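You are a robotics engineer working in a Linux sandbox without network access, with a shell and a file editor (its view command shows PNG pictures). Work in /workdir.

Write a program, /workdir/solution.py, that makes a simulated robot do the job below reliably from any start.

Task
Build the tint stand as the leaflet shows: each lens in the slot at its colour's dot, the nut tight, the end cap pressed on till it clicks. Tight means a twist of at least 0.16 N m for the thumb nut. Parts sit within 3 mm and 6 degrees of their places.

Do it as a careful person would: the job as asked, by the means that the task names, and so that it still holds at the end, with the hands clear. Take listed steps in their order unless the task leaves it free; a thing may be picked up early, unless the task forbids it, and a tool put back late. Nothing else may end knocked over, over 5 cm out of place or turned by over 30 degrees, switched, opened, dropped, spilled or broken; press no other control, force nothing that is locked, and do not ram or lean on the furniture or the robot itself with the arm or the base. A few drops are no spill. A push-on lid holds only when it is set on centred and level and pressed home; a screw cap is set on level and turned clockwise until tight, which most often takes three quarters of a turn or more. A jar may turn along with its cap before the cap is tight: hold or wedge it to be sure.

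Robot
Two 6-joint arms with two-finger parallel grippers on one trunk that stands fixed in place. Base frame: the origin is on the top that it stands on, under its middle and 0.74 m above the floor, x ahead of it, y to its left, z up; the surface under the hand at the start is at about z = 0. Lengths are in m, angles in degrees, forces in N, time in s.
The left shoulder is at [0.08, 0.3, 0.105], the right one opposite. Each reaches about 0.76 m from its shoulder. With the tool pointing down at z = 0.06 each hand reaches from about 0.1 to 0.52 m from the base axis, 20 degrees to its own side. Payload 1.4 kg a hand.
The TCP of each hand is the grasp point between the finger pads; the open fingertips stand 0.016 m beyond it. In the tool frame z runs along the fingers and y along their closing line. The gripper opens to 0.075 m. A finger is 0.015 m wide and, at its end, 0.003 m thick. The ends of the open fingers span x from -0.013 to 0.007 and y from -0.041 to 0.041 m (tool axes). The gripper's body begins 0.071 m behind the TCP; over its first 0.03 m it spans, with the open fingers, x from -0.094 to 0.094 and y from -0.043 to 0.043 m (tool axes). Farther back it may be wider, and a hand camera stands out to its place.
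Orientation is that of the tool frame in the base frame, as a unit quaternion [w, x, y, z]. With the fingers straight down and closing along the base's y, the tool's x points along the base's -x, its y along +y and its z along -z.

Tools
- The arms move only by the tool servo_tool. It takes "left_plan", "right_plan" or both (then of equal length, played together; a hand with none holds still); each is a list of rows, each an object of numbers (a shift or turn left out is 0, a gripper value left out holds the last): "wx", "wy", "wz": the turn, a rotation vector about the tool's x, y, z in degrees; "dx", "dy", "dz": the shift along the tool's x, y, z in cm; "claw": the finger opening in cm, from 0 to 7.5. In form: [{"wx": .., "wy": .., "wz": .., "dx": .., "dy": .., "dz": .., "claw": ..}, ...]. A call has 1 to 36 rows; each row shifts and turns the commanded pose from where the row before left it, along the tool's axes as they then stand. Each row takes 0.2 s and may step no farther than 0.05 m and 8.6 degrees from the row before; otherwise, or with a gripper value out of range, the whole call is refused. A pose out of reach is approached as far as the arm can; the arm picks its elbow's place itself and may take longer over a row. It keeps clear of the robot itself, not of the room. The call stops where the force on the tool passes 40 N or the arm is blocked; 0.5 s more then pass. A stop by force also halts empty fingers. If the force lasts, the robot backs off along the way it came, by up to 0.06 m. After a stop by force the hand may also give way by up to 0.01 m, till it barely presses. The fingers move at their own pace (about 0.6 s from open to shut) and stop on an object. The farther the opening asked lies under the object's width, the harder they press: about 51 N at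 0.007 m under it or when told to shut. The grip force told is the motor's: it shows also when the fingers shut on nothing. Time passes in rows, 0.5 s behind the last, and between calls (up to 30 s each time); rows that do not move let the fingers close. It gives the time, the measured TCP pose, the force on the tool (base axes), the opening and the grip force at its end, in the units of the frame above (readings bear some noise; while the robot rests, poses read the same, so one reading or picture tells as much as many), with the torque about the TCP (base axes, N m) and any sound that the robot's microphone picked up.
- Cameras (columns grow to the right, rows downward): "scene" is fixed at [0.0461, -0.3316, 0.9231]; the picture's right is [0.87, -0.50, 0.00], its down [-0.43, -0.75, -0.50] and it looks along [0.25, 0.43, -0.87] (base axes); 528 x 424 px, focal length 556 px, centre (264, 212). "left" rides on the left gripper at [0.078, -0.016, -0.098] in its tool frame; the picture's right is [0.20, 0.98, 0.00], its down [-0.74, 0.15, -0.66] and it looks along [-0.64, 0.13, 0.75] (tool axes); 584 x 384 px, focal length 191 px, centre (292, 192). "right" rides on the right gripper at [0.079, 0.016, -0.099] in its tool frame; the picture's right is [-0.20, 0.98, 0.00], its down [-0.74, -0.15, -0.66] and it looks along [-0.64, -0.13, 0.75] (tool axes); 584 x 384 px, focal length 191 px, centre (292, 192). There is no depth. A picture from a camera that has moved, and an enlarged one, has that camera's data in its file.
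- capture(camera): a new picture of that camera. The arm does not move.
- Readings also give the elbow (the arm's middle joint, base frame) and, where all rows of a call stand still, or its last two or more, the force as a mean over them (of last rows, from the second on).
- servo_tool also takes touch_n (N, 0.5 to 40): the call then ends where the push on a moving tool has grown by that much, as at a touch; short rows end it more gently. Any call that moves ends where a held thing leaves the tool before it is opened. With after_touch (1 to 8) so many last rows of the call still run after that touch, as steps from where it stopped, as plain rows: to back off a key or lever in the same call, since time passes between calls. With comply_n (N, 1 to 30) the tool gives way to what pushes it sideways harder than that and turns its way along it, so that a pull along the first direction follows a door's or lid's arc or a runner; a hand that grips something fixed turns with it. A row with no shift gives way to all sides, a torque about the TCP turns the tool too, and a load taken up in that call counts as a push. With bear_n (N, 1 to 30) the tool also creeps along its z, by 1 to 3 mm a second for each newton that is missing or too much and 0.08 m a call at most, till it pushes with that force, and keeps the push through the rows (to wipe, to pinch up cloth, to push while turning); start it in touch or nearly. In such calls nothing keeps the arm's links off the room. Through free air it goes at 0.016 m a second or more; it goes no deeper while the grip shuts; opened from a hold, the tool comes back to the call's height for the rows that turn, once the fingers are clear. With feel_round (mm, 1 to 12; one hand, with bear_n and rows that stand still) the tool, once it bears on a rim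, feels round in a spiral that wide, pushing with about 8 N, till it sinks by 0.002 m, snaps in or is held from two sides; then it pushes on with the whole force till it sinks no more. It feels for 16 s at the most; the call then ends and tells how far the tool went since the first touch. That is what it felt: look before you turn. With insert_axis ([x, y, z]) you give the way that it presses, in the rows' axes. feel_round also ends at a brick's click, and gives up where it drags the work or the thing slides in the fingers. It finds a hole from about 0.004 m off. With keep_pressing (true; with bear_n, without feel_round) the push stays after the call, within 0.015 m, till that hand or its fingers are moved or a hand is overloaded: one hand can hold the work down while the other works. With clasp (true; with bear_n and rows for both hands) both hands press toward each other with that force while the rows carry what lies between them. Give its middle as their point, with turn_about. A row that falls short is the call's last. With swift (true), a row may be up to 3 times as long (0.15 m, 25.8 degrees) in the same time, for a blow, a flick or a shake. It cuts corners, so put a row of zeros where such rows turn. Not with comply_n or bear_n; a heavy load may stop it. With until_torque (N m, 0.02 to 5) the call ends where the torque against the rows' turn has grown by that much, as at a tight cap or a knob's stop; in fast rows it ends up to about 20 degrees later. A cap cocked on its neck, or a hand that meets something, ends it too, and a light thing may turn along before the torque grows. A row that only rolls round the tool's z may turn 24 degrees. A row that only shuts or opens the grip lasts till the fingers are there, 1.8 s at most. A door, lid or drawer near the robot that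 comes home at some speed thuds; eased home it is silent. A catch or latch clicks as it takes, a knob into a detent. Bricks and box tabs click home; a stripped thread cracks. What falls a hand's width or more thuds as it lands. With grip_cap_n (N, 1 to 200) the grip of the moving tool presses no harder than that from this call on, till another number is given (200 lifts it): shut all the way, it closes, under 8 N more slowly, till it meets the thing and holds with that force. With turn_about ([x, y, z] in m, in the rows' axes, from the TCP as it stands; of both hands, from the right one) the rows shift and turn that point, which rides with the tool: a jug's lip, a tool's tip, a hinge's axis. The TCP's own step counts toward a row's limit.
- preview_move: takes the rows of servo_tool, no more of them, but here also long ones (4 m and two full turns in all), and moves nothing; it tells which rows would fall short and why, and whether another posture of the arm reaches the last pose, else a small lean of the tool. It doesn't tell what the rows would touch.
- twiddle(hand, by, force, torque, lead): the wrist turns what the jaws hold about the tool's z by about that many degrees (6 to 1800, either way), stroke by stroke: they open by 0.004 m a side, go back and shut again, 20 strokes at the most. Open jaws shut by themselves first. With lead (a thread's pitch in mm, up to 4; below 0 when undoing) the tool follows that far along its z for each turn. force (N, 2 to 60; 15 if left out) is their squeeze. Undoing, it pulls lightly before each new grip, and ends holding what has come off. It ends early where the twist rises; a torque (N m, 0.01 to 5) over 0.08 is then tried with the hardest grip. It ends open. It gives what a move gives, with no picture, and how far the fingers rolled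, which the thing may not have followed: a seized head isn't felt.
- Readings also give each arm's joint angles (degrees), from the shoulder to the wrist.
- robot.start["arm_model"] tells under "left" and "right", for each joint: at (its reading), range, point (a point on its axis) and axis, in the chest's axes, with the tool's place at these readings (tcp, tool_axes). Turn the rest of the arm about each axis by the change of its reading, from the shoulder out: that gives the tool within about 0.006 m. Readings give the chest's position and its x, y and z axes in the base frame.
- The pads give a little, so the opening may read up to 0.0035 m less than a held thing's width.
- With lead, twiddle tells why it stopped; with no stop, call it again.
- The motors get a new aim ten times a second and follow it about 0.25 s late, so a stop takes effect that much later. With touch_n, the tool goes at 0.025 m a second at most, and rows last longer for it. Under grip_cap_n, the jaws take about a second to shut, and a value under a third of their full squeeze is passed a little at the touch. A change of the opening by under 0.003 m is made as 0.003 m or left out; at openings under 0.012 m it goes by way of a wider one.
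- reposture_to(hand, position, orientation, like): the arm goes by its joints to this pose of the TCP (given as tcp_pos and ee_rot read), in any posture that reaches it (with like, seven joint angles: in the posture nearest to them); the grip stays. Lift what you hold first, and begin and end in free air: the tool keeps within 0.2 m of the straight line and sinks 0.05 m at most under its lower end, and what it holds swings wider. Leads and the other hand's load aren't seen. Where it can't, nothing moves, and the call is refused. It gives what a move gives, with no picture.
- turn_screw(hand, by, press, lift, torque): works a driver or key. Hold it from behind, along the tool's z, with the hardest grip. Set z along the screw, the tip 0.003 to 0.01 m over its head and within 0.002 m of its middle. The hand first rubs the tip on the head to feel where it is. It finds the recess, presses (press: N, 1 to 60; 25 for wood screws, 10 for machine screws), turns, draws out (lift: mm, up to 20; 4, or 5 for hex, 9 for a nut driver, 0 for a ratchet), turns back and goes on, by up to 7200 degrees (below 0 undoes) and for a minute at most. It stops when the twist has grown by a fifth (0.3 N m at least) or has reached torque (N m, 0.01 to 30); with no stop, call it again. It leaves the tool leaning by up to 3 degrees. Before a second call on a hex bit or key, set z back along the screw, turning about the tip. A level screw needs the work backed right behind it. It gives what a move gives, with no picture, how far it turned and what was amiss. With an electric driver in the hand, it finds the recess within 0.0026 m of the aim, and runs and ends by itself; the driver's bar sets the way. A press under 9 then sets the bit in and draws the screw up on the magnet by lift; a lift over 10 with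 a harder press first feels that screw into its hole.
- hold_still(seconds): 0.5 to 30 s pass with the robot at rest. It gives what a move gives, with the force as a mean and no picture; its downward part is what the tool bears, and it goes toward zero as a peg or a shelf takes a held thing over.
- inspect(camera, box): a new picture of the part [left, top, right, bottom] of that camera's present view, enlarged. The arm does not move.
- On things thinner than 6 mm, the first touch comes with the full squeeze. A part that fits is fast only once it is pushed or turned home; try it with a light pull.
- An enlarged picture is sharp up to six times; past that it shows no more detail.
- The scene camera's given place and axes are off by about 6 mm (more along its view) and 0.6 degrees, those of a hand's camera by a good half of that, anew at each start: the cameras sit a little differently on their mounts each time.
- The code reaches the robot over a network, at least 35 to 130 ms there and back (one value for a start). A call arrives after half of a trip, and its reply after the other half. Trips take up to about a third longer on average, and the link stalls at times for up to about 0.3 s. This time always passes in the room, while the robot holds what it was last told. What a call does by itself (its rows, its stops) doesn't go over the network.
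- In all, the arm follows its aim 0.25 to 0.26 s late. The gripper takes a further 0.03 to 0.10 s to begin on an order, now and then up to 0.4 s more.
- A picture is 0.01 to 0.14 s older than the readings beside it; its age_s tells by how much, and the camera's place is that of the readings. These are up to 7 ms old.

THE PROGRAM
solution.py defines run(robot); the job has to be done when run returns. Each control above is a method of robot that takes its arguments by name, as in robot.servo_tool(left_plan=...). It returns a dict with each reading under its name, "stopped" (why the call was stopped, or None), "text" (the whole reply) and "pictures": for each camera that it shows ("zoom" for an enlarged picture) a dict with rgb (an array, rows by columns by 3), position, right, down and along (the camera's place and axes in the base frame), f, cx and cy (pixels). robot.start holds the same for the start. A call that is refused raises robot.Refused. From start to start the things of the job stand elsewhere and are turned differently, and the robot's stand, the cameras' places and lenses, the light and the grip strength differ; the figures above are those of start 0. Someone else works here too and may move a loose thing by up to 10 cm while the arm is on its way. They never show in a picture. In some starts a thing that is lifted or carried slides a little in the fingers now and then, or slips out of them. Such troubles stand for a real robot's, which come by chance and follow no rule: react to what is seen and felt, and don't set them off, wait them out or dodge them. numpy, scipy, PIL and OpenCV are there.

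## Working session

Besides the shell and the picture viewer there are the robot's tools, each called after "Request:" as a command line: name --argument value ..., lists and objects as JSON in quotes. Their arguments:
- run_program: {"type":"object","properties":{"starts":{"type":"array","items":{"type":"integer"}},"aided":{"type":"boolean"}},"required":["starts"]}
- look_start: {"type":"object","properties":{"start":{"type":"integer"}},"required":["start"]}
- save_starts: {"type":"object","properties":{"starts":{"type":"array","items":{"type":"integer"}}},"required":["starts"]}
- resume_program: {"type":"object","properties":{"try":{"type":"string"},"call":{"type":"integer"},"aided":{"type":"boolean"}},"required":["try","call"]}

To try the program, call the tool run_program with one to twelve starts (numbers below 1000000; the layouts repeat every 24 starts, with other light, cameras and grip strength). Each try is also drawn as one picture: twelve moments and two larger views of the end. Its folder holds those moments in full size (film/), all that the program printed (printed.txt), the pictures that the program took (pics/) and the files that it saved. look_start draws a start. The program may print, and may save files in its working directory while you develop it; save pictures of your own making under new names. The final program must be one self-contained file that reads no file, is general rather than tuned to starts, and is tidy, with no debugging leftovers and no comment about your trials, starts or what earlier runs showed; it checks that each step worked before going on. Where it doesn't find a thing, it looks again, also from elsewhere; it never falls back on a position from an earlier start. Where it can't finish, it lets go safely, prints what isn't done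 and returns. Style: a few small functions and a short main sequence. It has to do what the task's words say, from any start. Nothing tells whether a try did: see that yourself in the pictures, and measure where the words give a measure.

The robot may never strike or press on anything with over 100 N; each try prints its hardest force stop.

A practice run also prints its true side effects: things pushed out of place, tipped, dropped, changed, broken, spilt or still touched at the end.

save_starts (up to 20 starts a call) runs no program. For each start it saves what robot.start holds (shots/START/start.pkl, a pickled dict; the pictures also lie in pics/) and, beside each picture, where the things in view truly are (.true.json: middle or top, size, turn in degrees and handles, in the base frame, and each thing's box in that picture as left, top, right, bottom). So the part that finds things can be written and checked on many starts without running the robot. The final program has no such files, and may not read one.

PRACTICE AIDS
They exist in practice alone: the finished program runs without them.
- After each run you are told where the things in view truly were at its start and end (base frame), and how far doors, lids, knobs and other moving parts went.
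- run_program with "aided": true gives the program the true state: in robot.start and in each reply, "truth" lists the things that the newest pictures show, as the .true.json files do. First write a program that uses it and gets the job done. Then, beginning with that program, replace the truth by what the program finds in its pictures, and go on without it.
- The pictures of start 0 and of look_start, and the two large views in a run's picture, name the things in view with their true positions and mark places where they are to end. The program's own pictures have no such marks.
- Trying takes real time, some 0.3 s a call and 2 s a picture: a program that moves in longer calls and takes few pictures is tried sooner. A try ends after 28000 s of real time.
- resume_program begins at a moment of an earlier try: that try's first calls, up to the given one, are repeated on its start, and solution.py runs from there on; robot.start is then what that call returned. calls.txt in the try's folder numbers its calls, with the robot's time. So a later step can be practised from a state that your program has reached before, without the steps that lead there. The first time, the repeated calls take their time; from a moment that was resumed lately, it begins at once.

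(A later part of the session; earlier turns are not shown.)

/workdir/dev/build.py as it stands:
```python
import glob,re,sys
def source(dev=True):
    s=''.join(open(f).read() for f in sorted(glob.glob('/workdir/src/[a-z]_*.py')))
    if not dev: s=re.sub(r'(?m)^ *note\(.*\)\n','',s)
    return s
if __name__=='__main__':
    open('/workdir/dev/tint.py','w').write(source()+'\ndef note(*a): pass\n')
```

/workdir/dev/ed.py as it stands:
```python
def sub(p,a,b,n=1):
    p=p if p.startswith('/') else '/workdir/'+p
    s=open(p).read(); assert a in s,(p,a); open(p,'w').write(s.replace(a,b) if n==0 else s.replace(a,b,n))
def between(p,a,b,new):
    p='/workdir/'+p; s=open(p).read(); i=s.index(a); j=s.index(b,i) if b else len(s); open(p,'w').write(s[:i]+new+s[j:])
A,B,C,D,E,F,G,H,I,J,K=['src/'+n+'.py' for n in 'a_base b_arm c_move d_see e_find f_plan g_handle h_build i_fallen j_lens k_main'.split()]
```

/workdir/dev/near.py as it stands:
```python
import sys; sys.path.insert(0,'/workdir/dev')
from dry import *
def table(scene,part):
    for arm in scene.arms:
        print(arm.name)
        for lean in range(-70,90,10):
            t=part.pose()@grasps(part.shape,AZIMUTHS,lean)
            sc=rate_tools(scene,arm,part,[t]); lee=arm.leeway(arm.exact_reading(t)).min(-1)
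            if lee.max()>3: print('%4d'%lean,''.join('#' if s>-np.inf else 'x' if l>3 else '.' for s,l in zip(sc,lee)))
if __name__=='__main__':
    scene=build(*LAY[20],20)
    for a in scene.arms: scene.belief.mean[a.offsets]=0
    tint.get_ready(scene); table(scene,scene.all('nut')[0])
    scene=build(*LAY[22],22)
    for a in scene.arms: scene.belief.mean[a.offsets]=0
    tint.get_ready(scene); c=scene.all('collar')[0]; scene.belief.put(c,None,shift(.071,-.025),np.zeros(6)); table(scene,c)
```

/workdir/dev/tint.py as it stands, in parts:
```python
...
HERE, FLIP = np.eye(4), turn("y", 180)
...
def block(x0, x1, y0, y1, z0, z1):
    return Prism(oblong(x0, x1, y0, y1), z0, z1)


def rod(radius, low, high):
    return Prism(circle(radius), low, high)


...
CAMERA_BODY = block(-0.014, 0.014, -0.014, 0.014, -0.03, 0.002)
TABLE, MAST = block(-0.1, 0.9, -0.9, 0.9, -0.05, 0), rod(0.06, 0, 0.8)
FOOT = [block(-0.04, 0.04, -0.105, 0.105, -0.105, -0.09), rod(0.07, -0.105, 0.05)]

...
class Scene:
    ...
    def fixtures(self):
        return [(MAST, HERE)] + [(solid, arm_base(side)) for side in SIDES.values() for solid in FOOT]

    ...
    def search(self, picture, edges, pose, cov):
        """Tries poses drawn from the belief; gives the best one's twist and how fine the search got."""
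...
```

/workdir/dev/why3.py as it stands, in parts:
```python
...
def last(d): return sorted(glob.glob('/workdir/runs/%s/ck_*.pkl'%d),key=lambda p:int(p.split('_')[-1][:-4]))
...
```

View /tmp/ov.png

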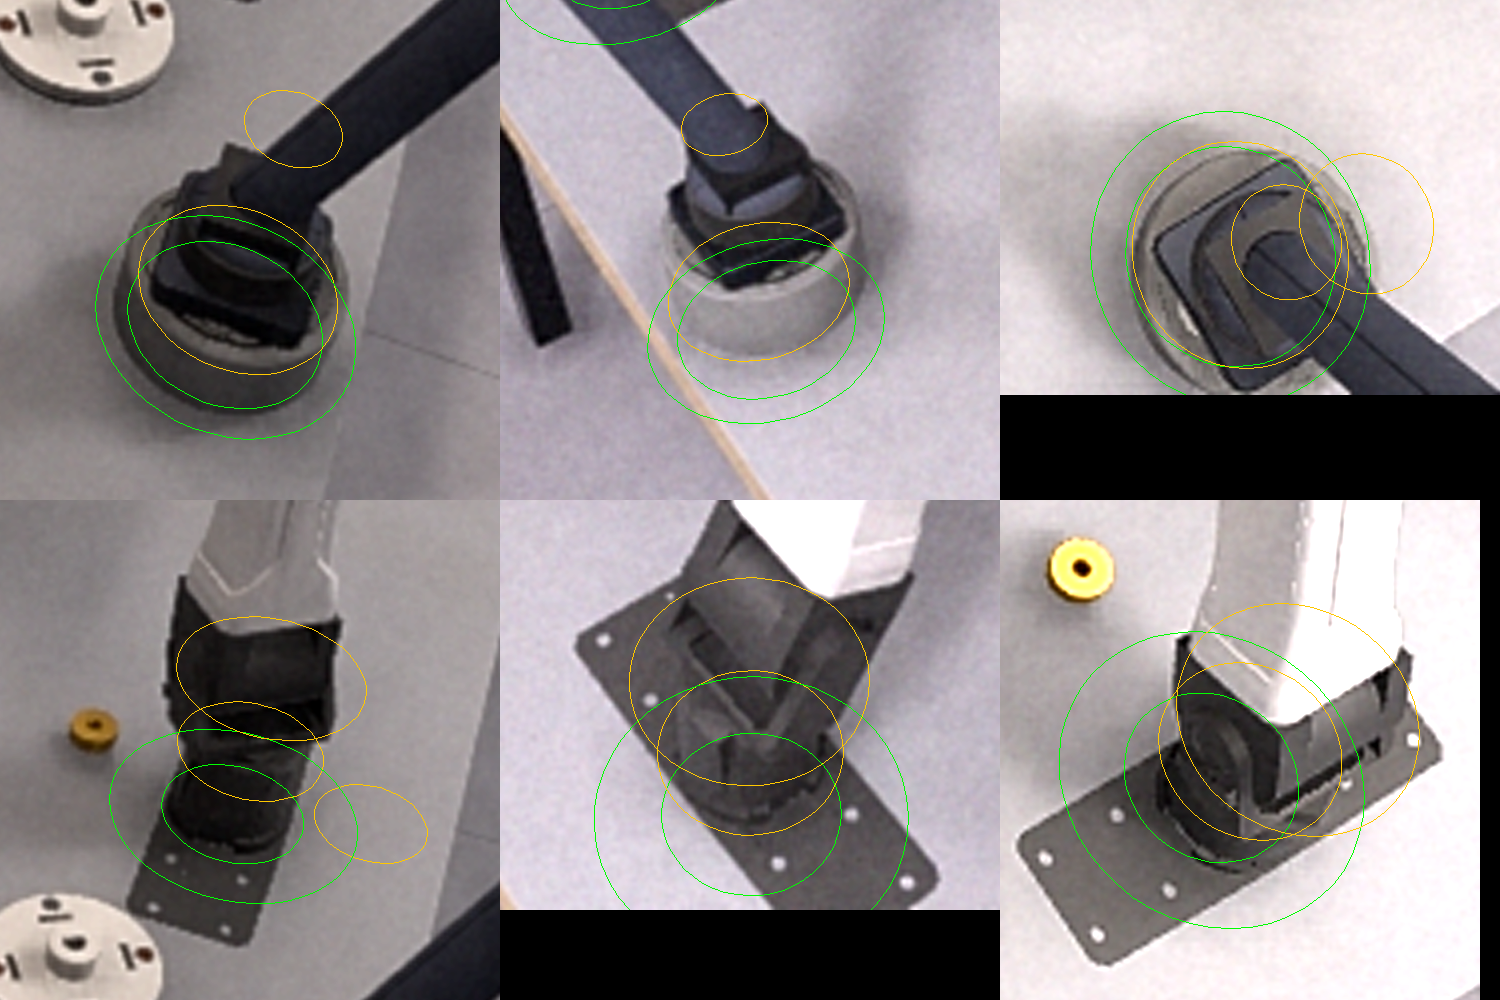

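```bash
cd /workdir && cat > /tmp/e1.py <<'E'
import sys; sys.path.insert(0,'/workdir/dev')
from ed import *
sub(B,'''TABLE, MAST = block(-0.1, 0.9, -0.9, 0.9, -0.05, 0), rod(0.06, 0, 0.8)
FOOT = [block(-0.04, 0.04, -0.105, 0.105, -0.105, -0.09), rod(0.07, -0.105, 0.05)]''',
'''TABLE = block(-0.1, 0.9, -0.9, 0.9, -0.05, 0)
MAST = [rod(0.052, 0, 0.05), rod(0.044, 0.05, 0.12), block(-0.4, 0.025, -0.035, 0.035, 0, 0.8)]
FOOT = [block(-0.04, 0.04, -0.105, 0.105, -0.105, -0.097), rod(0.042, -0.105, -0.05), rod(0.066, -0.05, 0.05)]''')
sub(D,'return [(MAST, HERE)] + [','return [(solid, HERE) for solid in MAST] + [')
E
python3 /tmp/e1.py; python3 dev/build.py; python3 dev/near.py
```

```text
left
  40 ..........xxxxxxx...............................
  50 .......xxxxxxxxxxxxx............................
  60 ......xxxxxxxxxxxxxxx...........................
  70 .....xxxxxxxxxxxxxxxxx..........................
  80 .....xxxxxxxxxxxxxxxxx..........................
right
 -70 ..xxxxxxxxxxxxxxxxxxxxxxxxxxxxxxxxxxxxxxxxxxx...
 -60 ..xxxxxxxxxxxxxxxxxxxxxxxxxxxxxxxxxxxxxxxxxxx...
 -50 ..xxxxxxxxxxxxxxxxxxxxxxxxxxxxxxxxxxxxxxxxxxx...
 -40 ..xxxxxxxxxxxxxxx##########xxxxxxxxxxxxxxxxxx...
 -30 .xxxxxxxxxxxxxxxxxxxxxxxxxxxxxxxxxxxxxxxxxxxx...
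 -20 .xxxxxxxxxxxxxxxxxxxxxxxxxxxxxxxxxxxxxxxxxxx....
 -10 .xxxxxxxxxxxxxxxxxxxxxxxxxxxxxxxxxxxxxxxxxx.....
   0 ...xxxxxxxxxxxxxxxxxxxxxxxxxxxxxxxxxxxxxxx......
  10 ......xxxxxxxxxxxxxxxxxxxxxxxxxxxxxxxxx.........
  20 .........xxxxxxxxxxxxxxxxxxxxxxxxxxx............
  30 ............xxxxxxxxxxxxxxxxxxxx................
left
 -70 x........................xxxxx.............xxxxx
 -60 xx......................xxxxxxx............xxxxx
 -50 xxx....................xxxxxxxx............xxxxx
 -40 xxxx.................xxxxxxxxxx............xxxxx
 -30 xxxxxxx............xxxx####xxxx............xxxxx
 -20 xxxxxxxxxxxxxxxxxxxxxxxxxxxxxx.............xxxxx
 -10 xxxxxxxxxxxxxxxxxxxxxxxxxxxxxx..............xxxx
   0 xxxxxxxxxxxxxxxxxxxxxxxxxxxxx...............xxxx
  10 xxxxxxxxxxxxxxxxxxxxxxxxxxxx.................xxx
  20 xxxxxxxxxxxxxxxxxxxxxxxxxxxx..................xx
  30 xxxxxxxxxxxxxxxxxxxxxxxxxxx....................x
  40 xxxxxxxxxxxxxxxxxxxxxxxxxx......................
  50 .x#xxxxxxxxxxxxxxxxxxxxx........................
  60 ..xxxxxxxxxxxxxxxxxxxxx.........................
  70 ...xxxxxxxx...xxxxxxxx..........................
  80 ....xxxxx........xxxx...........................
right
 -70 xxxxxxx...........xxxxxxx.......................
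 -60 xxxxxxx..........xxxxxxxxx....................xx
 -50 xxxxxxx..........xxxxxxxxxx..................xxx
 -40 xxxxxxx..........xxxxxxxxxxxxx.............xxxxx
 -30 xxxxxxx...........#########xxxxxxx....xxxxxxxxxx
 -20 xxxxxx............##xxxxxxxxxxxxxxxxxxxxxxxxxxxx
 -10 xxxxx..............xxxxxxxxxxxxxxxxxxxxxxxxxxxxx
   0 xxxxx...............xxxxxxxxxxxxxxxxxxxxxxxxxxxx
  10 xxxx.................xxxxxxxxxxxxxxxxxxxxxxxxxxx
  20 xxx...................xxxxxxxxxxxxxxxxxxxxxxxxxx
  30 xx.....................xxxxxxxxxxxxxxxxxxxxxxxxx
  40 x.......................xxxxxxxxxxxxxxxxxxxxxx##
  50 .........................xxxxxxxxxxxxxxxxxx###x.
  60 ..........................xxxxxxxx....xxxxxxxx..
  70 ...........................xxxxx........xxxxx...
  80 .............................xx..........xxx....
```

```bash
cd /workdir && for k in 16 18 19 20; do echo == $k; grep -E '!! trouble|PECK|SEATED|lens choice|stop' runs/056_start$k/log.txt | awk '/small|grey|brown|PECK|SEATED|trouble|choice|stop/' | tail -42 | cut -c1-200; done
```

```text
== 16
[416 693s] SEATED 0.9864541493505183 [0.023  0.1974 0.0322 0.1673 0.0716 0.1268]
[416 693s] lens choice 1 0 0 -3.4
[427 706s] lens choice dips [(9.5, 7.5), (-9.5, 7.5)]
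[441 732s] PECK (9.5, 7.5) [-2.0027 -2.6596 10.5292 -0.1512 -1.3436  4.7348] [-1.1, -3.8, 18.3]
[449 747s] PECK (-9.5, 7.5) [ 0.1639 -0.1532  0.5622 -0.5916 -0.6872  1.7619] [-2.1, -3.7, -1.6]
[457 759s] SEATED 0.930060835988447 [ 0.0005 -0.2121  0.0189 -0.0314 -0.0151  1.7297]
[518 864s] lens choice 0 0 0 -5.7
[529 880s] lens choice dips [(9.5, 7.5), (-9.5, 7.5)]
[544 906s] PECK (9.5, 7.5) [-0.1705  0.1813  0.0523  0.3944  0.081   0.7123] [2.1, -3.0, 4.7]
[552 917s] SEATED 0.9280296352974565 [-0.0573  0.1029  0.0183 -0.096  -0.1801  0.8041]
[552 917s] lens choice 1 6 0 -5.8
[564 935s] lens choice dips [(-9.5, 7.5), (-9.5, 3)]
[576 964s] PECK (-9.5, 7.5) [-0.7681 -1.804  10.1389  1.2148  2.1889 -8.4337] [-4.1, -2.2, 12.2]
[586 982s] PECK (-9.5, 3) [-5.1487  3.5053 10.5143  0.6743  2.0652 -2.6406] [-4.8, -1.0, 14.4]
[615 1025s] PECK (-9.5, 7.5) [-4.8917  2.0193 10.4038  0.9976  2.2384 -2.7522] [-4.9, -2.0, 15.6]
[643 1066s] PECK (-9.5, 3) [-3.6187  2.0082 10.5389  0.5797  2.2073 -2.561 ] [-3.6, -1.1, 16.3]
[665 1100s] PECK (-9.5, 7.5) [-6.7588  0.8355 10.0383  0.9447  2.4671 -2.946 ] [-4.4, -3.8, 12.6]
[682 1129s] PECK (-9.5, 3) [-6.2845  7.7323 11.8858 -0.0873  3.8206 -8.0975] [-3.3, -1.1, 15.4]
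[710 1171s] PECK (-9.5, 7.5) [-7.0023  1.8417 12.4508  1.4558  3.3083 -6.1262] [-3.7, -0.8, 15.2]
[732 1205s] PECK (-9.5, 3) [-1.4631  3.3042 12.2893  1.7157  2.1578 -4.5572] [-3.3, -2.8, 14.2]
[733 1208s] !! trouble the brown lens does not go into its slot
[743 1249s] stop time: 1248.7
[743 1249s] !! trouble the left arm was stopped: out of reach
[752 1282s] stop time: 1281.8
[752 1282s] !! trouble the left arm was stopped: out of reach
[762 1315s] stop time: 1314.8
[762 1315s] !! trouble the left arm was stopped: out of reach
[798 1397s] lens choice dips [(-9.5, 7.5), (9.5, 7.5)]
[814 1424s] PECK (-9.5, 7.5) [-0.121   0.3161  0.8455 -0.0157 -0.0813  0.5615] [-3.4, -5.1, -0.9]
[825 1438s] SEATED 0.9237129749892043 [ 0.1741 -0.0951  0.0669 -0.3781  0.6463 -1.2348]
[825 1438s] lens choice 0 5 0 -4.4
[836 1455s] lens choice dips [(9.5, 7.5), (-9.5, 7.5)]
[853 1487s] PECK (9.5, 7.5) [ 2.1136  0.4446  0.2499 -0.3897  0.0534 -0.598 ] [2.4, -1.1, 2.8]
[858 1495s] SEATED 0.900913238161915 [ 0.0126  0.0377  0.0097 -0.2016  0.0339 -0.3372]
[858 1495s] lens choice 1 3 0 -4.4
[869 1507s] lens choice dips [(9.5, 7.5), (-9.5, 7.5)]
[882 1529s] PECK (9.5, 7.5) [0.4964 0.1617 0.7364 0.1406 0.3679 0.5467] [2.7, 4.0, 2.6]
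[887 1538s] SEATED 0.895726612199138 [0.0086 0.1477 0.0358 0.0939 0.0255 0.3475]
[1086 2060s] stop time: 2059.7
stopped in row 11 (left hand): the torque grew by the amount asked; the commanded pose is now the measured one
[1103 2088s] !! trouble the cap is not where it was
[1164 2217s] FELT [-0.3998 -0.5771  1.9647] True stopped in row 3 (right hand): it sank and bears again, or is held from two sides; the commanded pose is now the measured one
== 18
[510 876s] SEATED 0.955013880172134 [-0.0021  0.0676  0.0137 -0.2061 -0.0216  0.2687]
[510 876s] lens choice 1 5 0 -4.1
[526 898s] lens choice dips [(9.5, 7.5), (-9.5, 7.5)]
[539 923s] PECK (9.5, 7.5) [ 3.406  -0.9282  8.8021 -0.7082 -2.888  -4.9683] [0.6, 0.2, 5.2]
[551 941s] PECK (-9.5, 7.5) [ 0.4411 -0.0383  1.2846  0.602  -0.5929 -2.0661] [-2.3, -3.9, -1.6]
[559 951s] SEATED 0.9546413180394034 [-0.0114 -0.0403  0.0645 -0.0893 -0.0727 -1.2767]
[559 951s] lens choice 1 1 0 -3.7
[570 964s] lens choice dips [(9.5, 7.5), (-9.5, 7.5)]
[581 984s] PECK (9.5, 7.5) [-0.332   0.2342  0.4815 -0.2165  0.4791 -0.6074] [2.9, 2.5, 1.7]
[586 992s] SEATED 0.8710389859760057 [ 0.0046 -0.0929  0.0329  3.3978  0.006  -0.347 ]
[653 1103s] lens choice 0 3 0 -4.9
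[666 1118s] lens choice dips [(9.5, 7.5), (-9.5, 7.5)]
[678 1139s] PECK (9.5, 7.5) [ 0.8391 -0.2745  0.8019  0.077  -0.0672  1.6749] [2.3, -2.9, 1.8]
[686 1150s] SEATED 0.9077591174822621 [0.0193 0.1691 0.013  0.0694 0.0866 1.6837]
[686 1150s] lens choice 1 5 0 -4.5
[699 1165s] lens choice dips [(9.5, 7.5), (-9.5, 7.5)]
[709 1183s] PECK (9.5, 7.5) [-0.0227  0.2929  0.4533 -0.7033  0.059  -0.3637] [3.6, 2.9, 2.6]
[714 1190s] SEATED 0.8977569391838883 [-0.0535  0.1787  0.0333  0.028  -0.2399 -0.2914]
[714 1190s] lens choice 0 6 0 -5.9
[726 1208s] lens choice dips [(-9.5, 7.5), (-9.5, 3)]
[738 1237s] PECK (-9.5, 7.5) [-1.836   0.4383 10.3477  0.0823  2.6391  6.473 ] [-4.0, 0.7, 14.4]
[748 1254s] PECK (-9.5, 3) [-0.522  -0.1225  0.7018 -0.4451 -0.3476 -0.8781] [0.9, -0.6, 0.9]
[756 1269s] SEATED 0.7426017008040878 [ 0.9015  2.4576  0.6974 -1.181  -1.3012 -5.9785]
[756 1269s] !! trouble the grey lens does not sit right
[760 1272s] lens choice 0 0 5 -8.1
[771 1287s] stop time: 1287.2
stops so far: 1, the hardest at 43 N
stopped in row 2 (left hand): the force on the tool passed its limit at 43 N (the readings are from after the stop); the commanded pose is now the measured one
[771 1287s] !! trouble the left arm was stopped: stopped in row 2 (left hand): the force on the tool passed its limit at 43 N (the readings are from after the stop); the commanded pose is now the meas
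[777 1297s] lens choice 0 0 5 -7.3
[788 1311s] lens choice dips [(-9.5, 7.5), (9.5, 7.5)]
[803 1333s] PECK (-9.5, 7.5) [-0.5542  0.3266  0.9187 -0.3464  0.2688  0.0554] [-1.9, 4.1, -2.7]
[814 1347s] SEATED 0.911561651425867 [-0.0381  0.0114  0.024   0.0723 -0.1124  1.9909]
[814 1347s] lens choice 1 1 0 -6.1
[825 1359s] lens choice dips [(9.5, 7.5), (-9.5, 7.5)]
[836 1379s] PECK (9.5, 7.5) [ 4.4685  0.2531 10.3137 -0.0068 -0.4104 -0.4665] [1.1, -2.0, 19.6]
[847 1396s] PECK (-9.5, 7.5) [ 2.0546 -3.9673  0.1972  0.2559 -0.6933 -6.48  ] [-2.8, -3.1, -2.0]
[855 1407s] SEATED 0.8904983244590124 [ 0.0075 -0.007   0.0146  3.726   0.0445 -0.4865]
[1077 1958s] stop time: 1958.4
stops so far: 1, the hardest at 43 N
stopped in row 12 (right hand): the torque grew by the amount asked; the commanded pose is now the measured one
[1117 2025s] FELT [-0.7234  0.5363  2.2227] True stopped in row 3 (right hand): it sank and bears again, or is held from two sides; the commanded pose is now the measured one
== 19
[531 862s] lens choice 1 0 0 -3.6
[543 880s] lens choice dips [(-9.5, 7.5), (9.5, 7.5)]
[558 913s] PECK (-9.5, 7.5) [ 3.604  -1.1298 10.2937  1.5598 -1.8471  2.2348] [-2.4, -0.4, 12.9]
[574 938s] PECK (9.5, 7.5) [-0.0801  0.0178  0.3623  1.1817 -0.054   1.5534] [1.0, 4.3, 3.7]
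[586 962s] SEATED 0.9484157820224992 [ 0.0393 -0.0844  0.0298  0.601   0.12    1.6411]
[658 1086s] lens choice 0 3 0 -4.6
[669 1098s] lens choice dips [(9.5, 7.5), (-9.5, 7.5)]
[682 1121s] PECK (9.5, 7.5) [ 1.2308  0.5032  0.0135 -0.316  -0.3743 -0.0769] [1.4, -3.1, 2.4]
[687 1129s] SEATED 0.9186936585422583 [ 0.0549  0.3147  0.0151 -0.1952  0.2233 -0.1072]
[687 1129s] lens choice 1 3 0 -4.9
[700 1149s] lens choice dips [(9.5, 7.5), (-9.5, 7.5)]
[714 1179s] PECK (9.5, 7.5) [-0.1962 -0.2398  0.4599 -0.1235 -0.0755  0.5703] [2.7, 2.7, 1.4]
[719 1187s] SEATED 0.8958292892059632 [ 0.0009 -0.059   0.0312  0.1665 -0.0049  0.5894]
[719 1187s] lens choice 0 1 0 -5.8
[731 1201s] lens choice dips [(9.5, 7.5), (-9.5, 7.5)]
[748 1231s] PECK (9.5, 7.5) [-0.2715 -0.1006  0.127   0.8533 -0.0434  0.0585] [1.2, -1.6, 5.7]
[753 1241s] SEATED 0.9538582859752294 [-0.0457  0.1383  0.0411 -2.3887 -0.1548  0.2648]
[753 1241s] lens choice 1 1 0 -6.4
[797 1323s] lens choice dips [(9.5, 7.5), (-9.5, 7.5)]
[814 1351s] PECK (9.5, 7.5) [ 1.1723  2.1872  9.5958  0.2881 -1.4518  0.955 ] [1.2, -0.2, 17.3]
[828 1374s] PECK (-9.5, 7.5) [ 2.6671  2.5628  9.3086  0.0985 -1.1482  0.547 ] [-1.2, -2.9, 18.3]
[835 1387s] PECK (9.5, 7.5) [ 0.2712  3.1527  9.3794  0.817  -0.3119 -1.2342] [0.8, -1.6, 18.6]
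[850 1411s] PECK (-9.5, 7.5) [ 2.1751  0.4384  9.4398 -0.2711 -0.4487  1.691 ] [-2.1, -3.1, 15.5]
[860 1429s] PECK (9.5, 7.5) [ 3.017   1.7444  9.2328  0.5566 -1.0243  0.3147] [0.1, -5.5, 15.4]
[868 1444s] PECK (-9.5, 7.5) [ 3.0545  1.1715  9.3473 -0.1841 -1.0328  0.4507] [-1.0, -3.3, 17.9]
[876 1459s] PECK (9.5, 7.5) [ 4.2397  0.0249  9.3829  0.7289 -1.5007  0.5934] [-1.7, -3.9, 14.0]
[886 1477s] PECK (-9.5, 7.5) [ 1.1662  1.0183  9.4635 -0.1686 -0.6215  0.4009] [-1.5, -3.2, 17.5]
[887 1480s] !! trouble the grey lens does not go into its slot
[892 1488s] lens choice dips [(9.5, 7.5), (-9.5, 7.5)]
[907 1513s] PECK (9.5, 7.5) [ 0.8882  2.9392  9.0609  0.1105 -1.4352  0.6912] [-0.9, -4.7, 14.6]
[923 1538s] PECK (-9.5, 7.5) [ 2.0013  1.3134  9.0717 -0.1238 -1.1432  0.4264] [-1.8, -1.9, 17.2]
[931 1553s] PECK (9.5, 7.5) [ 1.6421  0.2244  9.282   0.2427 -0.6693  0.2924] [0.9, -1.9, 15.5]
[945 1574s] PECK (-9.5, 7.5) [ 2.6348  2.2962  9.241   0.1362 -0.9915  0.5119] [-1.6, -2.2, 17.8]
[957 1592s] PECK (9.5, 7.5) [ 1.1383  3.1611  9.3101  0.2895 -0.7372  0.027 ] [0.4, -3.5, 16.1]
[965 1607s] PECK (-9.5, 7.5) [ 2.1047  1.5324  9.3687  0.2096 -1.187   0.667 ] [-1.4, -2.4, 16.9]
[975 1624s] PECK (9.5, 7.5) [-0.2311  2.5478  9.3454  0.7419 -0.4065  0.2887] [-1.2, -4.5, 17.8]
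[991 1649s] PECK (-9.5, 7.5) [ 0.1576 -2.9098  0.2069 -0.0001 -0.1905 -5.0811] [-2.9, -4.7, -3.8]
[1002 1662s] SEATED 0.8548387096774194 [-0.0969  0.0134  0.0201  2.2671 -0.3742  0.5507]
[1085 1800s] FELT [ 0.7478 -1.0413 -0.2652] False stopped in row 3 (right hand): it sank and bears again, or is held from two sides; the commanded pose is now the measured one
[1197 2162s] stop time: 2161.8
stopped in row 13 (right hand): the torque grew by the amount asked; the commanded pose is now the measured one
[1234 2223s] FELT [ 0.8913 -0.8361  1.2096] True stopped in row 3 (right hand): it sank and bears again, or is held from two sides; the commanded pose is now the measured one
== 20
[521 955s] SEATED 0.9553018797633248 [-0.0947 -0.1807  0.045  -1.4996 -0.3922 -0.2351]
[521 955s] lens choice 1 0 0 -4.1
[538 983s] lens choice dips [(-9.5, 7.5), (9.5, 3)]
[554 1018s] PECK (-9.5, 7.5) [ 1.5347 -1.6162 10.325   1.3303 -1.7258  2.7861] [-1.7, 2.4, 13.4]
[562 1034s] PECK (9.5, 3) [-0.6074 -2.218  10.369   0.9172 -0.8022  2.4859] [-2.2, 0.6, 17.9]
[570 1049s] PECK (-9.5, 7.5) [ 3.133  -1.2203 10.5865  0.63   -1.7732  1.6167] [-2.1, 1.7, 12.5]
[583 1070s] PECK (9.5, 3) [-0.4783  0.0666  0.5501  0.2178 -0.1858  1.4466] [1.8, 5.2, 3.8]
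[595 1097s] SEATED 0.9141295703015928 [-0.0315 -0.1545  0.0546  0.5105 -0.1698  1.668 ]
[661 1231s] lens choice 0 3 0 -4.7
[673 1246s] lens choice dips [(9.5, 7.5), (-9.5, 7.5)]
[687 1270s] PECK (9.5, 7.5) [ 0.8505 -0.2182  0.1393  0.0522  0.4579  0.5276] [2.7, -3.4, 1.9]
[692 1279s] SEATED 0.9081214277841109 [ 0.0286 -0.0755  0.0423 -2.6861  0.1312  0.3379]
[692 1279s] lens choice 1 0 0 -6.1
[705 1299s] lens choice dips [(9.5, 7.5), (-9.5, 7.5)]
[721 1332s] PECK (9.5, 7.5) [-0.2485 -3.1597  9.9292  0.1433 -1.857   4.5709] [-1.8, -4.4, 17.3]
[735 1354s] PECK (-9.5, 7.5) [ 5.0444 -0.3864  8.4514  1.0708 -2.2216  1.0146] [-2.1, -4.8, 13.5]
[743 1370s] PECK (9.5, 7.5) [-0.8396 -0.1466  0.539   0.0138  0.2971 -0.7407] [0.0, 1.0, 1.7]
[754 1384s] SEATED 0.9041758469544504 [-0.0385 -0.0937  0.0326  0.1522 -0.1605  1.5135]
[754 1384s] lens choice 0 0 0 -6.0
[766 1398s] lens choice dips [(-9.5, 7.5), (-9.5, 3)]
[782 1435s] PECK (-9.5, 7.5) [ 0.4616 -0.0993  0.5253 -0.4299 -0.9231 -1.6468] [0.9, -5.5, 3.1]
[788 1452s] SEATED 0.9527404400950493 [ 0.1064  0.0459  0.0192 -0.1931  0.3168 -1.0321]
[788 1452s] lens choice 1 0 0 -6.6
[800 1471s] lens choice dips [(-9.5, 7.5), (-9.5, 3)]
[813 1500s] PECK (-9.5, 7.5) [ 4.4449 -1.5446 10.4271  1.6127 -1.7593  2.4398] [-1.7, 0.6, 14.2]
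[821 1515s] PECK (-9.5, 3) [ 3.1508 -1.506  10.4193  1.5585 -1.1674  0.9546] [-2.7, -0.8, 14.2]
[831 1534s] PECK (-9.5, 7.5) [ 4.3828 -0.4099 10.0477  1.4253 -2.0876  0.4706] [-2.9, -0.2, 15.7]
[841 1552s] PECK (-9.5, 3) [ 3.3904 -1.7471 10.4332  1.2925 -1.5989  1.099 ] [-3.4, -3.4, 14.1]
[851 1571s] PECK (-9.5, 7.5) [ 2.4737 -3.2136 10.4942  1.1271 -1.6693  1.0914] [-3.5, 0.8, 17.4]
[859 1585s] PECK (-9.5, 3) [ 4.8123 -0.3019 10.0326  1.2468 -2.1088  0.9988] [-2.3, 1.6, 14.6]
[868 1602s] PECK (-9.5, 7.5) [ 4.21   -1.9291 10.4182  1.3519 -1.4059 -0.905 ] [-1.8, 1.5, 15.2]
[878 1620s] PECK (-9.5, 3) [ 2.338  -0.1619  9.9855  1.9897 -2.2219  0.8741] [-4.1, -0.6, 16.9]
[879 1623s] !! trouble the grey lens does not go into its slot
[885 1639s] lens choice dips [(-9.5, 7.5), (-9.5, 3)]
[902 1680s] PECK (-9.5, 7.5) [ 0.2488 -0.075   0.4031  0.8435 -0.3324 -1.0554] [-0.3, 4.2, 4.3]
[908 1697s] SEATED 0.9146206785215275 [ 0.0811 -0.0708  0.0682 -1.5869  0.2898 -0.288 ]
[963 1786s] !! trouble no pose to move the nut
[967 1790s] !! trouble no pose to move the nut
[971 1795s] !! trouble no pose to move the nut
[975 1800s] !! trouble no pose to move the nut
[979 1805s] !! trouble no pose to move the nut
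[983 1810s] !! trouble no pose to move the nut
```

```bash
cd /workdir && awk -F'[][ ]' '$2>=753 && $2<=862' runs/056_start19/log.txt | cut -c1-170
```

```text
[753 1241s] SEATED 0.9538582859752294 [-0.0457  0.1383  0.0411 -2.3887 -0.1548  0.2648]
[753 1241s] DONE grey lens real 1358 [ 0.2406 -0.0047  0.0002] 89.57561950365037
[753 1241s] lens choice 1 1 0 -6.4
[753 1241s] pick right grey lens
[757 1251s]   fit right rack 0.76 [-0.1 -0.1 -0.  -0.   0.   0. ] [ 0.4581 -0.3919 -0.0002] 92
[758 1251s]   fit right grey lens 0.89 [ 0.1  0.  -0.   0.1  0.3  0.1] [ 0.4319 -0.3347  0.0058] 92
[761 1255s]   fit right rack 0.82 [-0. -0. -0. -0.  0.  0.] [ 0.4581 -0.3919 -0.0002] 92
[762 1255s]   fit right grey lens 0.93 [ 0.   0.  -0.  -0.1  0.1  0. ] [ 0.4319 -0.3347  0.0057] 92
[769 1265s]   fit right grey lens 0.81 [-1.  -0.  -0.7  0.1 -0.5  0. ] [ 0.4329 -0.3346  0.0327] -88
[769 1265s] hand_over grey lens
[769 1265s] handing right 0.042 [ 0.      0.01    0.0228  0.7486  0.7486 -1.438 ] [ 30.0516 -26.3258 113.9735  26.8574  23.2883 -29.7693] 0.39528107189867456
[771 1274s]   fit right grey lens 0.59 [ 0.1 -0.  -0.1  0.  -0.  -0. ] [ 0.3188 -0.031   0.2537] 5
[771 1274s]   fit right grey lens 0.83 [ 0.2 -3.4  0.4 -2.3  0.4 -6.2] [ 0.3204 -0.0336  0.2522] 0
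[771 1274s] pick left grey lens
[774 1280s]   fit left grey lens 0.52 [-1.4  1.7  2.1  0.   0.5  0.1] [ 0.3178 -0.034   0.2536] 0
[774 1280s]   fit left grey lens 0.77 [-1.3  1.6  1.4  2.2  0.5  5.4] [ 0.3181 -0.0335  0.2532] 5
[776 1282s]   fit left grey lens 0.73 [ 0.4  0.3 -0.3  0.2 -0.1  0.1] [ 0.3184 -0.0331  0.2535] 5
[781 1291s] park right
[783 1295s]   fit left grey lens 0.75 [ 0.2 -0.3 -0.3 -0.   0.9  0.4] [ 0.3191 -0.0332  0.2542] 6
[783 1295s] hand_over grey lens
[783 1295s] handing left 0.004 [-0.0016  0.      0.0546  0.      2.8972  0.    ] [-41.098  -26.0042 111.5929  34.2215 -37.2676 -61.4157] -2.269929138384309
[785 1300s]   fit left grey lens 0.74 [ 0.   0.  -0.1  0.   0.   0. ] [0.2756 0.0413 0.2701] -9
[785 1300s] pick right grey lens
[789 1310s]   fit right grey lens 0.84 [-0.4  0.9 -0.9  0.1  0.   0.2] [0.2753 0.0426 0.2702] -9
[791 1312s]   fit right grey lens 0.76 [ 0.   0.  -0.1 -0.   0.   0. ] [0.2753 0.0426 0.2702] -9
[795 1319s] park left
[797 1323s]   fit right grey lens 0.6 [-1.  -0.  -0.7  0.2  0.5  0.1] [0.2774 0.0443 0.27  ] -9
[797 1323s]   fit right grey lens 0.93 [ 1.1 -3.7  1.5 -2.6  0.5 -5.4] [0.2797 0.0402 0.2693] -12
[797 1323s] lens choice dips [(9.5, 7.5), (-9.5, 7.5)]
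[799 1330s]   fit right small tier 0.93 [ 0.1  0.1  0.  -0.1 -0.3 -0.2] [ 0.241  -0.0047  0.0868] 89
[799 1330s]   fit right grey lens 0.89 [-0.1 -0.1  0.5  0.  -0.1 -0.1] [ 0.2397 -0.0368  0.1213] 0
[800 1330s]   fit left small tier 1.0 [ 0.1 -0.  -0.  -0.1 -0.1 -0. ] [ 0.2411 -0.0047  0.0868] 89
[800 1330s]   fit left grey lens 0.73 [ 1.2  0.1 -1.3  0.  -6.7 -0.1] [ 0.2407 -0.0365  0.1199] -1
[800 1330s] line up [ 0.1 -0.5 12.8 -0.7 -7.2  0.5]
[802 1332s]   fit right small tier 0.94 [-0.1 -0.  -0.   0.  -0.   0. ] [ 0.2411 -0.0047  0.0868] 89
[802 1332s]   fit right grey lens 0.93 [ 0.   0.   0.   0.1  0.  -0.1] [ 0.2379 -0.0337  0.1075] -1
[803 1332s]   fit left small tier 0.9 [-0.  -0.   0.   0.1 -0.1  0. ] [ 0.2411 -0.0047  0.0869] 89
[803 1332s]   fit left grey lens 0.63 [-0.1  0.1 -0.5  0.  -0.2  0. ] [ 0.2377 -0.0336  0.1071] -1
[803 1332s]   fit left grey lens 0.75 [-0.3  0.1 -0.3  0.6 -0.2  0.8] [ 0.2375 -0.0336  0.1072] 0
[803 1332s]   fit left grey lens 0.86 [-3.2  0.4 -0.8  3.1  5.6  4.6] [ 0.2346 -0.0332  0.1073] 5
[803 1332s] line up [-3.9  1.1 -1.   3.   5.4  4.3]
[806 1337s]   fit right small tier 0.95 [ 0.1  0.  -0.  -0.1 -0.   0. ] [ 0.2411 -0.0046  0.0869] 89
[806 1337s]   fit right grey lens 0.92 [ 1.6 -0.5  1.8 -3.1 -0.4 -4.3] [ 0.2408 -0.0354  0.1083] -5
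[807 1337s]   fit left small tier 0.74 [ 0. -0.  0.  0. -0. -0.] [ 0.2411 -0.0046  0.0869] 89
[807 1337s]   fit left grey lens 0.82 [ 0.2  0.1 -0.7 -0.  -0.1  0.1] [ 0.2402 -0.0351  0.1068] -5
[807 1337s] line up [ 1.8 -0.7 -0.2 -3.2 -0.3 -4.5]
[813 1351s]   fit left small tier 0.68 [ 0.  -0.3  0.1  0.  -1.1  0. ] [ 0.2414 -0.0046  0.087 ] 89
[813 1351s]   fit left small tier 0.97 [-0.5 -0.9  0.1  0.2 -1.2 -0.4] [ 0.242  -0.0051  0.087 ] 89
[813 1351s]   fit left grey lens 0.93 [-0.5 -0.3  0.9  0.1  0.   0.3] [ 0.2422 -0.0337  0.0997] 0
[814 1351s]   fit right small tier 0.73 [ 0.   0.2 -0.   0.1 -0.1 -0.1] [ 0.2418 -0.0049  0.0869] 89
[814 1351s]   fit right grey lens 0.95 [-0.  -0.  -0.   0.1 -0.  -0.2] [ 0.2426 -0.0341  0.0999] 0
[814 1351s] PECK (9.5, 7.5) [ 1.1723  2.1872  9.5958  0.2881 -1.4518  0.955 ] [1.2, -0.2, 17.3]
[816 1354s]   fit right small tier 0.88 [ 0.  -0.   0.  -0.1  0.2 -0.3] [ 0.2418 -0.0049  0.0869] 89
[816 1354s]   fit right grey lens 0.92 [ 0.3  0.   0.2  0.3  0.2 -0.6] [ 0.241  -0.0369  0.1079] -1
[817 1354s]   fit left small tier 0.88 [ 0.1 -0.1  0.   0.1  0.3  0.1] [ 0.2419 -0.0048  0.0869] 89
[817 1354s]   fit left grey lens 0.79 [-1.4  0.1 -0.7  0.1 -0.1 -0.1] [ 0.2398 -0.0366  0.1074] -1
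[817 1354s] line up [-3.6 -1.5  1.3 -6.2  9.8 -0.6]
[820 1359s]   fit right small tier 0.92 [ 0.4  0.4 -0.1 -0.   0.  -0.1] [ 0.2414 -0.0043  0.0869] 88
[820 1359s]   fit right grey lens 0.81 [-0.  -0.  -0.1  0.1 -0.  -0.1] [ 0.2436 -0.0352  0.1066] -2
[821 1359s]   fit left small tier 0.95 [ 0.  -0.  -0.   0.   0.2 -0. ] [ 0.2414 -0.0043  0.0869] 88
[821 1359s]   fit left grey lens 0.92 [-0.3 -0.  -0.1  0.   0.5  0. ] [ 0.2434 -0.0351  0.1065] -2
[821 1359s] line up [ 0.1 -0.6 -0.5  0.3  0.3  0. ]
[827 1374s]   fit left small tier 0.99 [ 0.  -0.2  0.1 -0.4 -0.8  0.2] [ 0.2416 -0.0043  0.087 ] 89
[827 1374s]   fit left grey lens 0.92 [ 0.3 -0.3  1.1  0.1  0.   0.2] [ 0.2432 -0.0334  0.0993] -1
[828 1374s]   fit right small tier 0.9 [-0.   0.1 -0.1  0.1 -0.1 -0.2] [ 0.2414 -0.0043  0.0869] 88
[828 1374s]   fit right grey lens 0.84 [-0. -0. -0.  0. -0. -0.] [ 0.2434 -0.0332  0.0995] -1
[828 1374s] PECK (-9.5, 7.5) [ 2.6671  2.5628  9.3086  0.0985 -1.1482  0.547 ] [-1.2, -2.9, 18.3]
[830 1377s]   fit right small tier 0.92 [-0.  -0.   0.  -0.   0.2  0.1] [ 0.2415 -0.0043  0.0869] 89
[830 1377s]   fit right grey lens 0.9 [-0.1 -0.  -0.   0.1  0.1 -0.4] [ 0.2404 -0.0358  0.1075] -2
[831 1377s]   fit left small tier 0.78 [ 0.  -0.1  0.   0.2  0.2  0.2] [ 0.2416 -0.0043  0.087 ] 89
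[831 1377s]   fit left grey lens 0.89 [-0.3  0.  -0.3  0.   0.   0.1] [ 0.2403 -0.0357  0.1074] -2
[831 1377s] line up [ 1.5 -1.4  1.  -6.7 -9.6  0.5]
[834 1387s]   fit left small tier 0.99 [ 0.  -0.1  0.   0.1 -0.2  1.3] [ 0.2417 -0.0042  0.087 ] 90
[834 1387s]   fit left grey lens 0.93 [ 1.  -0.4  1.4  0.1  0.   0.2] [ 0.2418 -0.0328  0.0992] -1
[835 1387s]   fit right small tier 0.93 [-0.   0.  -0.1 -0.  -0.1  0.1] [ 0.2416 -0.0042  0.0869] 90
[835 1387s]   fit right grey lens 0.77 [ 0. -0. -0.  0. -0.  0.] [ 0.242  -0.0324  0.0996] -1
[835 1387s] PECK (9.5, 7.5) [ 0.2712  3.1527  9.3794  0.817  -0.3119 -1.2342] [0.8, -1.6, 18.6]
[837 1390s]   fit right small tier 0.93 [ 0.   0.   0.  -0.   0.1  0.1] [ 0.2416 -0.0042  0.0869] 90
[837 1390s]   fit right grey lens 0.86 [ 0.1 -0.   0.1  0.   0.1 -0.1] [ 0.2402 -0.0353  0.108 ] 0
[838 1390s]   fit left small tier 0.84 [-0.  -0.1  0.1  0.1  0.2 -0.1] [ 0.2417 -0.0042  0.087 ] 90
[838 1390s]   fit left grey lens 0.87 [-0.3  0.1 -0.3  0.   0.   0.1] [ 0.24   -0.0352  0.1078] 0
[838 1390s] line up [-4.6 -0.9  1.9 -6.3  9.8 -0.7]
[842 1396s]   fit right small tier 0.91 [-0.2  0.1 -0.   0.   0.1 -0.1] [ 0.2415 -0.0044  0.0869] 90
[842 1396s]   fit right grey lens 0.75 [ 0. -0. -0.  0. -0. -0.] [ 0.2456 -0.0343  0.1071] 0
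[843 1396s]   fit left small tier 0.9 [-0.  -0.1  0.   0.1  0.2 -0.1] [ 0.2416 -0.0044  0.0869] 90
[843 1396s]   fit left grey lens 0.91 [-0.1  0.   0.1  0.   0.   0. ] [ 0.2455 -0.0343  0.1072] 0
[843 1396s] line up [ 0.9 -0.1  0.1  0.1 -0.2 -0.1]
[849 1411s]   fit left small tier 1.0 [ 0.  -0.2  0.1 -0.4 -0.6 -1. ] [ 0.2418 -0.0044  0.087 ] 89
[849 1411s]   fit left grey lens 0.93 [ 0.1 -0.4  1.1  0.1  0.   0.2] [ 0.2431 -0.0358  0.0992] 0
[850 1411s]   fit right small tier 0.96 [-0.   0.  -0.1  0.  -0.1 -0. ] [ 0.2417 -0.0044  0.0869] 89
[850 1411s]   fit right grey lens 0.81 [ 0. -0.  0. -0.  0.  0.] [ 0.2432 -0.0354  0.0995] 0
[850 1411s] PECK (-9.5, 7.5) [ 2.1751  0.4384  9.4398 -0.2711 -0.4487  1.691 ] [-2.1, -3.1, 15.5]
[852 1414s]   fit right small tier 0.88 [ 0.   0.   0.   0.   0.2 -0.2] [ 0.2417 -0.0044  0.0869] 89
[852 1414s]   fit right grey lens 0.81 [ 0.1  0.1  0.   0.4 -0.  -0.5] [ 0.2412 -0.0363  0.1073] -2
[853 1414s]   fit left small tier 0.77 [-0.  -0.1  0.   0.2  0.2  0.1] [ 0.2418 -0.0044  0.087 ] 89
[853 1414s]   fit left grey lens 0.87 [ 0.1  0.1 -0.5  0.  -0.   0.2] [ 0.2415 -0.0362  0.107 ] -2
[853 1414s] line up [  3.   -2.1   1.   -6.4 -10.    0.4]
[859 1429s]   fit left small tier 0.99 [ 0.  -0.1 -0.   0.1 -0.2 -0.1] [ 0.2419 -0.0044  0.0869] 89
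[859 1429s]   fit left grey lens 0.93 [ 1.  -0.4  1.3  0.1  0.   0.2] [ 0.244  -0.0341  0.0991] -1
[860 1429s]   fit right small tier 0.96 [-0.   0.  -0.1 -0.  -0.1  0. ] [ 0.2418 -0.0043  0.0868] 89
[860 1429s]   fit right grey lens 0.76 [ 0.  -0.  -0.  -0.   0.  -0.1] [ 0.2441 -0.034   0.0993] -1
[860 1429s] PECK (9.5, 7.5) [ 3.017   1.7444  9.2328  0.5566 -1.0243  0.3147] [0.1, -5.5, 15.4]
[862 1432s]   fit right small tier 0.93 [-0.  -0.   0.  -0.   0.2  0. ] [ 0.2418 -0.0043  0.0869] 89
[862 1432s]   fit right grey lens 0.81 [ 0.2 -0.1  0.2 -0.1  0.   0. ] [ 0.2417 -0.0353  0.109 ] -1
```

```bash
cd /workdir && cat > dev/pecks.py <<'E'
import re,glob,sys,collections
S=collections.defaultdict(list)
for f in sorted(sum([glob.glob(f'/workdir/runs/{p}*/log.txt') for p in sys.argv[1:]],[])):
    cur=None; last=None
    for l in open(f):
        m=re.search(r'lens choice (\d) (\d) (-?\d)',l)
        if m: last=(int(m[1]),int(m[2]))
        m=re.search(r'\] pick (\w+) (\w+) lens',l)
        if m: cur=[m[2],m[1],last and last[1],[]]
        m=re.search(r'PECK \((.*?), (.*?)\) \[(.*?)\]',l)
        if m and cur:
            if not cur[3]: S[tuple(cur[:3])+(float(m[1]),float(m[2]))].append(cur[3])
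            cur[3].append(float(m[3].split()[2])<2.5)
for k in sorted(S,key=str):
    v=S[k]; print(k,len(v),'first %.2f'%(sum(x[0] for x in v)/len(v)),[len(x) for x in v if len(x)>1])
E
python3 dev/pecks.py 054 055 056
```

```text
('blue', 'left', 0, -9.5, 3.0) 8 first 0.88 [2]
('blue', 'left', 0, -9.5, 7.5) 1 first 0.00 [2]
('blue', 'left', 0, 9.5, 7.5) 15 first 0.80 [2, 2, 2]
('blue', 'left', 1, 9.5, 7.5) 1 first 1.00 []
('blue', 'right', 0, -9.5, 7.5) 1 first 1.00 []
('brown', 'left', 0, -9.5, 7.5) 1 first 1.00 []
('brown', 'left', 0, 9.5, 7.5) 3 first 1.00 []
('brown', 'left', 1, 9.5, 7.5) 1 first 1.00 []
('brown', 'left', 3, 9.5, 7.5) 13 first 1.00 []
('brown', 'left', 5, -9.5, 7.5) 1 first 1.00 []
('brown', 'left', 5, 9.5, 7.5) 6 first 0.83 [2]
('brown', 'right', 0, -9.5, 7.5) 2 first 1.00 []
('brown', 'right', 0, 9.5, 7.5) 2 first 0.50 [3]
('brown', 'right', 3, 9.5, 7.5) 8 first 1.00 []
('brown', 'right', 5, -9.5, 7.5) 1 first 0.00 [6]
('brown', 'right', 5, 9.5, 7.5) 9 first 0.67 [3, 2]
('brown', 'right', 6, -9.5, 7.5) 3 first 0.33 [2, 8]
('green', 'left', 0, -9.5, 7.5) 1 first 1.00 []
('green', 'left', 0, 9.5, 3.0) 1 first 1.00 []
('green', 'left', 0, 9.5, 7.5) 13 first 0.69 [2, 3, 2, 2]
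('green', 'left', 1, 9.5, 7.5) 9 first 0.67 [2, 2, 3]
('green', 'left', 2, 9.5, 3.0) 1 first 0.00 [4]
('green', 'left', 2, 9.5, 7.5) 1 first 0.00 [4]
('green', 'right', 0, -9.5, 3.0) 1 first 0.00 [3]
('green', 'right', 5, 9.5, 7.5) 1 first 1.00 []
('grey', 'left', 0, -9.5, 7.5) 10 first 0.90 [3]
('grey', 'left', 0, 9.5, 7.5) 2 first 1.00 []
('grey', 'left', 1, -9.5, 7.5) 3 first 0.67 [2]
('grey', 'left', 1, 9.5, 7.5) 5 first 1.00 []
('grey', 'left', 2, -9.5, 3.0) 1 first 1.00 []
('grey', 'left', 3, -9.5, 7.5) 1 first 1.00 []
('grey', 'left', 3, 9.5, 7.5) 3 first 0.33 [2, 2]
('grey', 'left', 5, 9.5, 7.5) 2 first 1.00 []
('grey', 'left', 6, -9.5, 7.5) 2 first 0.50 [2]
('grey', 'left', 6, 9.5, 7.5) 1 first 1.00 []
('grey', 'right', 0, -9.5, 7.5) 10 first 0.80 [2, 9]
('grey', 'right', 0, 9.5, 7.5) 1 first 1.00 []
('grey', 'right', 1, 9.5, 7.5) 7 first 0.57 [2, 2, 16]
('grey', 'right', 3, 9.5, 7.5) 1 first 1.00 []
('grey', 'right', 6, -9.5, 3.0) 1 first 1.00 []
('grey', 'right', 6, -9.5, 7.5) 1 first 0.00 [4]
('orange', 'left', 0, -9.5, 3.0) 2 first 1.00 []
('orange', 'left', 0, 9.5, 3.0) 2 first 1.00 []
('orange', 'left', 0, 9.5, 7.5) 11 first 0.91 [2]
('orange', 'right', 0, 9.5, 7.5) 5 first 0.80 [2]
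('orange', 'right', 2, 9.5, 7.5) 1 first 1.00 []
('orange', 'right', 3, 9.5, 7.5) 2 first 1.00 []
('orange', 'right', 5, 9.5, 7.5) 1 first 0.00 [2]
('pink', 'left', 0, -9.5, 3.0) 1 first 1.00 []
('pink', 'left', 0, 9.5, 7.5) 12 first 0.50 [5, 2, 3, 3, 3, 3]
('pink', 'left', 1, 9.5, 7.5) 11 first 0.73 [2, 2, 2]
('purple', 'right', 0, -9.5, 7.5) 2 first 0.50 [2]
('purple', 'right', 0, 9.5, 7.5) 21 first 0.76 [2, 4, 2, 2, 2]
('purple', 'right', 1, 9.5, 7.5) 1 first 1.00 []
('red', 'left', 0, 9.5, 7.5) 1 first 1.00 []
('red', 'left', 1, -9.5, 7.5) 1 first 0.00 [2]
('red', 'right', 0, -9.5, 7.5) 6 first 0.33 [2, 3, 2, 4]
('red', 'right', 0, 9.5, 7.5) 6 first 0.67 [2, 2]
('red', 'right', 1, -9.5, 7.5) 1 first 0.00 [2]
('red', 'right', 1, 9.5, 7.5) 8 first 1.00 []
('teal', 'left', 0, -9.5, 7.5) 1 first 1.00 []
('teal', 'right', 0, -9.5, 7.5) 12 first 0.92 [2]
('teal', 'right', 0, 9.5, 7.5) 3 first 1.00 []
('teal', 'right', 1, -9.5, 7.5) 2 first 0.50 [2]
('teal', 'right', 1, 9.5, 7.5) 7 first 1.00 []
('teal', 'right', 5, 9.5, 7.5) 1 first 0.00 [6]
('yellow', 'left', 0, -9.5, 7.5) 1 first 1.00 []
('yellow', 'left', 0, 9.5, 7.5) 3 first 1.00 []
('yellow', 'right', 0, -9.5, 7.5) 1 first 1.00 []
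('yellow', 'right', 0, 9.5, 7.5) 19 first 0.95 [2]
('yellow', 'right', 1, 9.5, 7.5) 2 first 1.00 []
```

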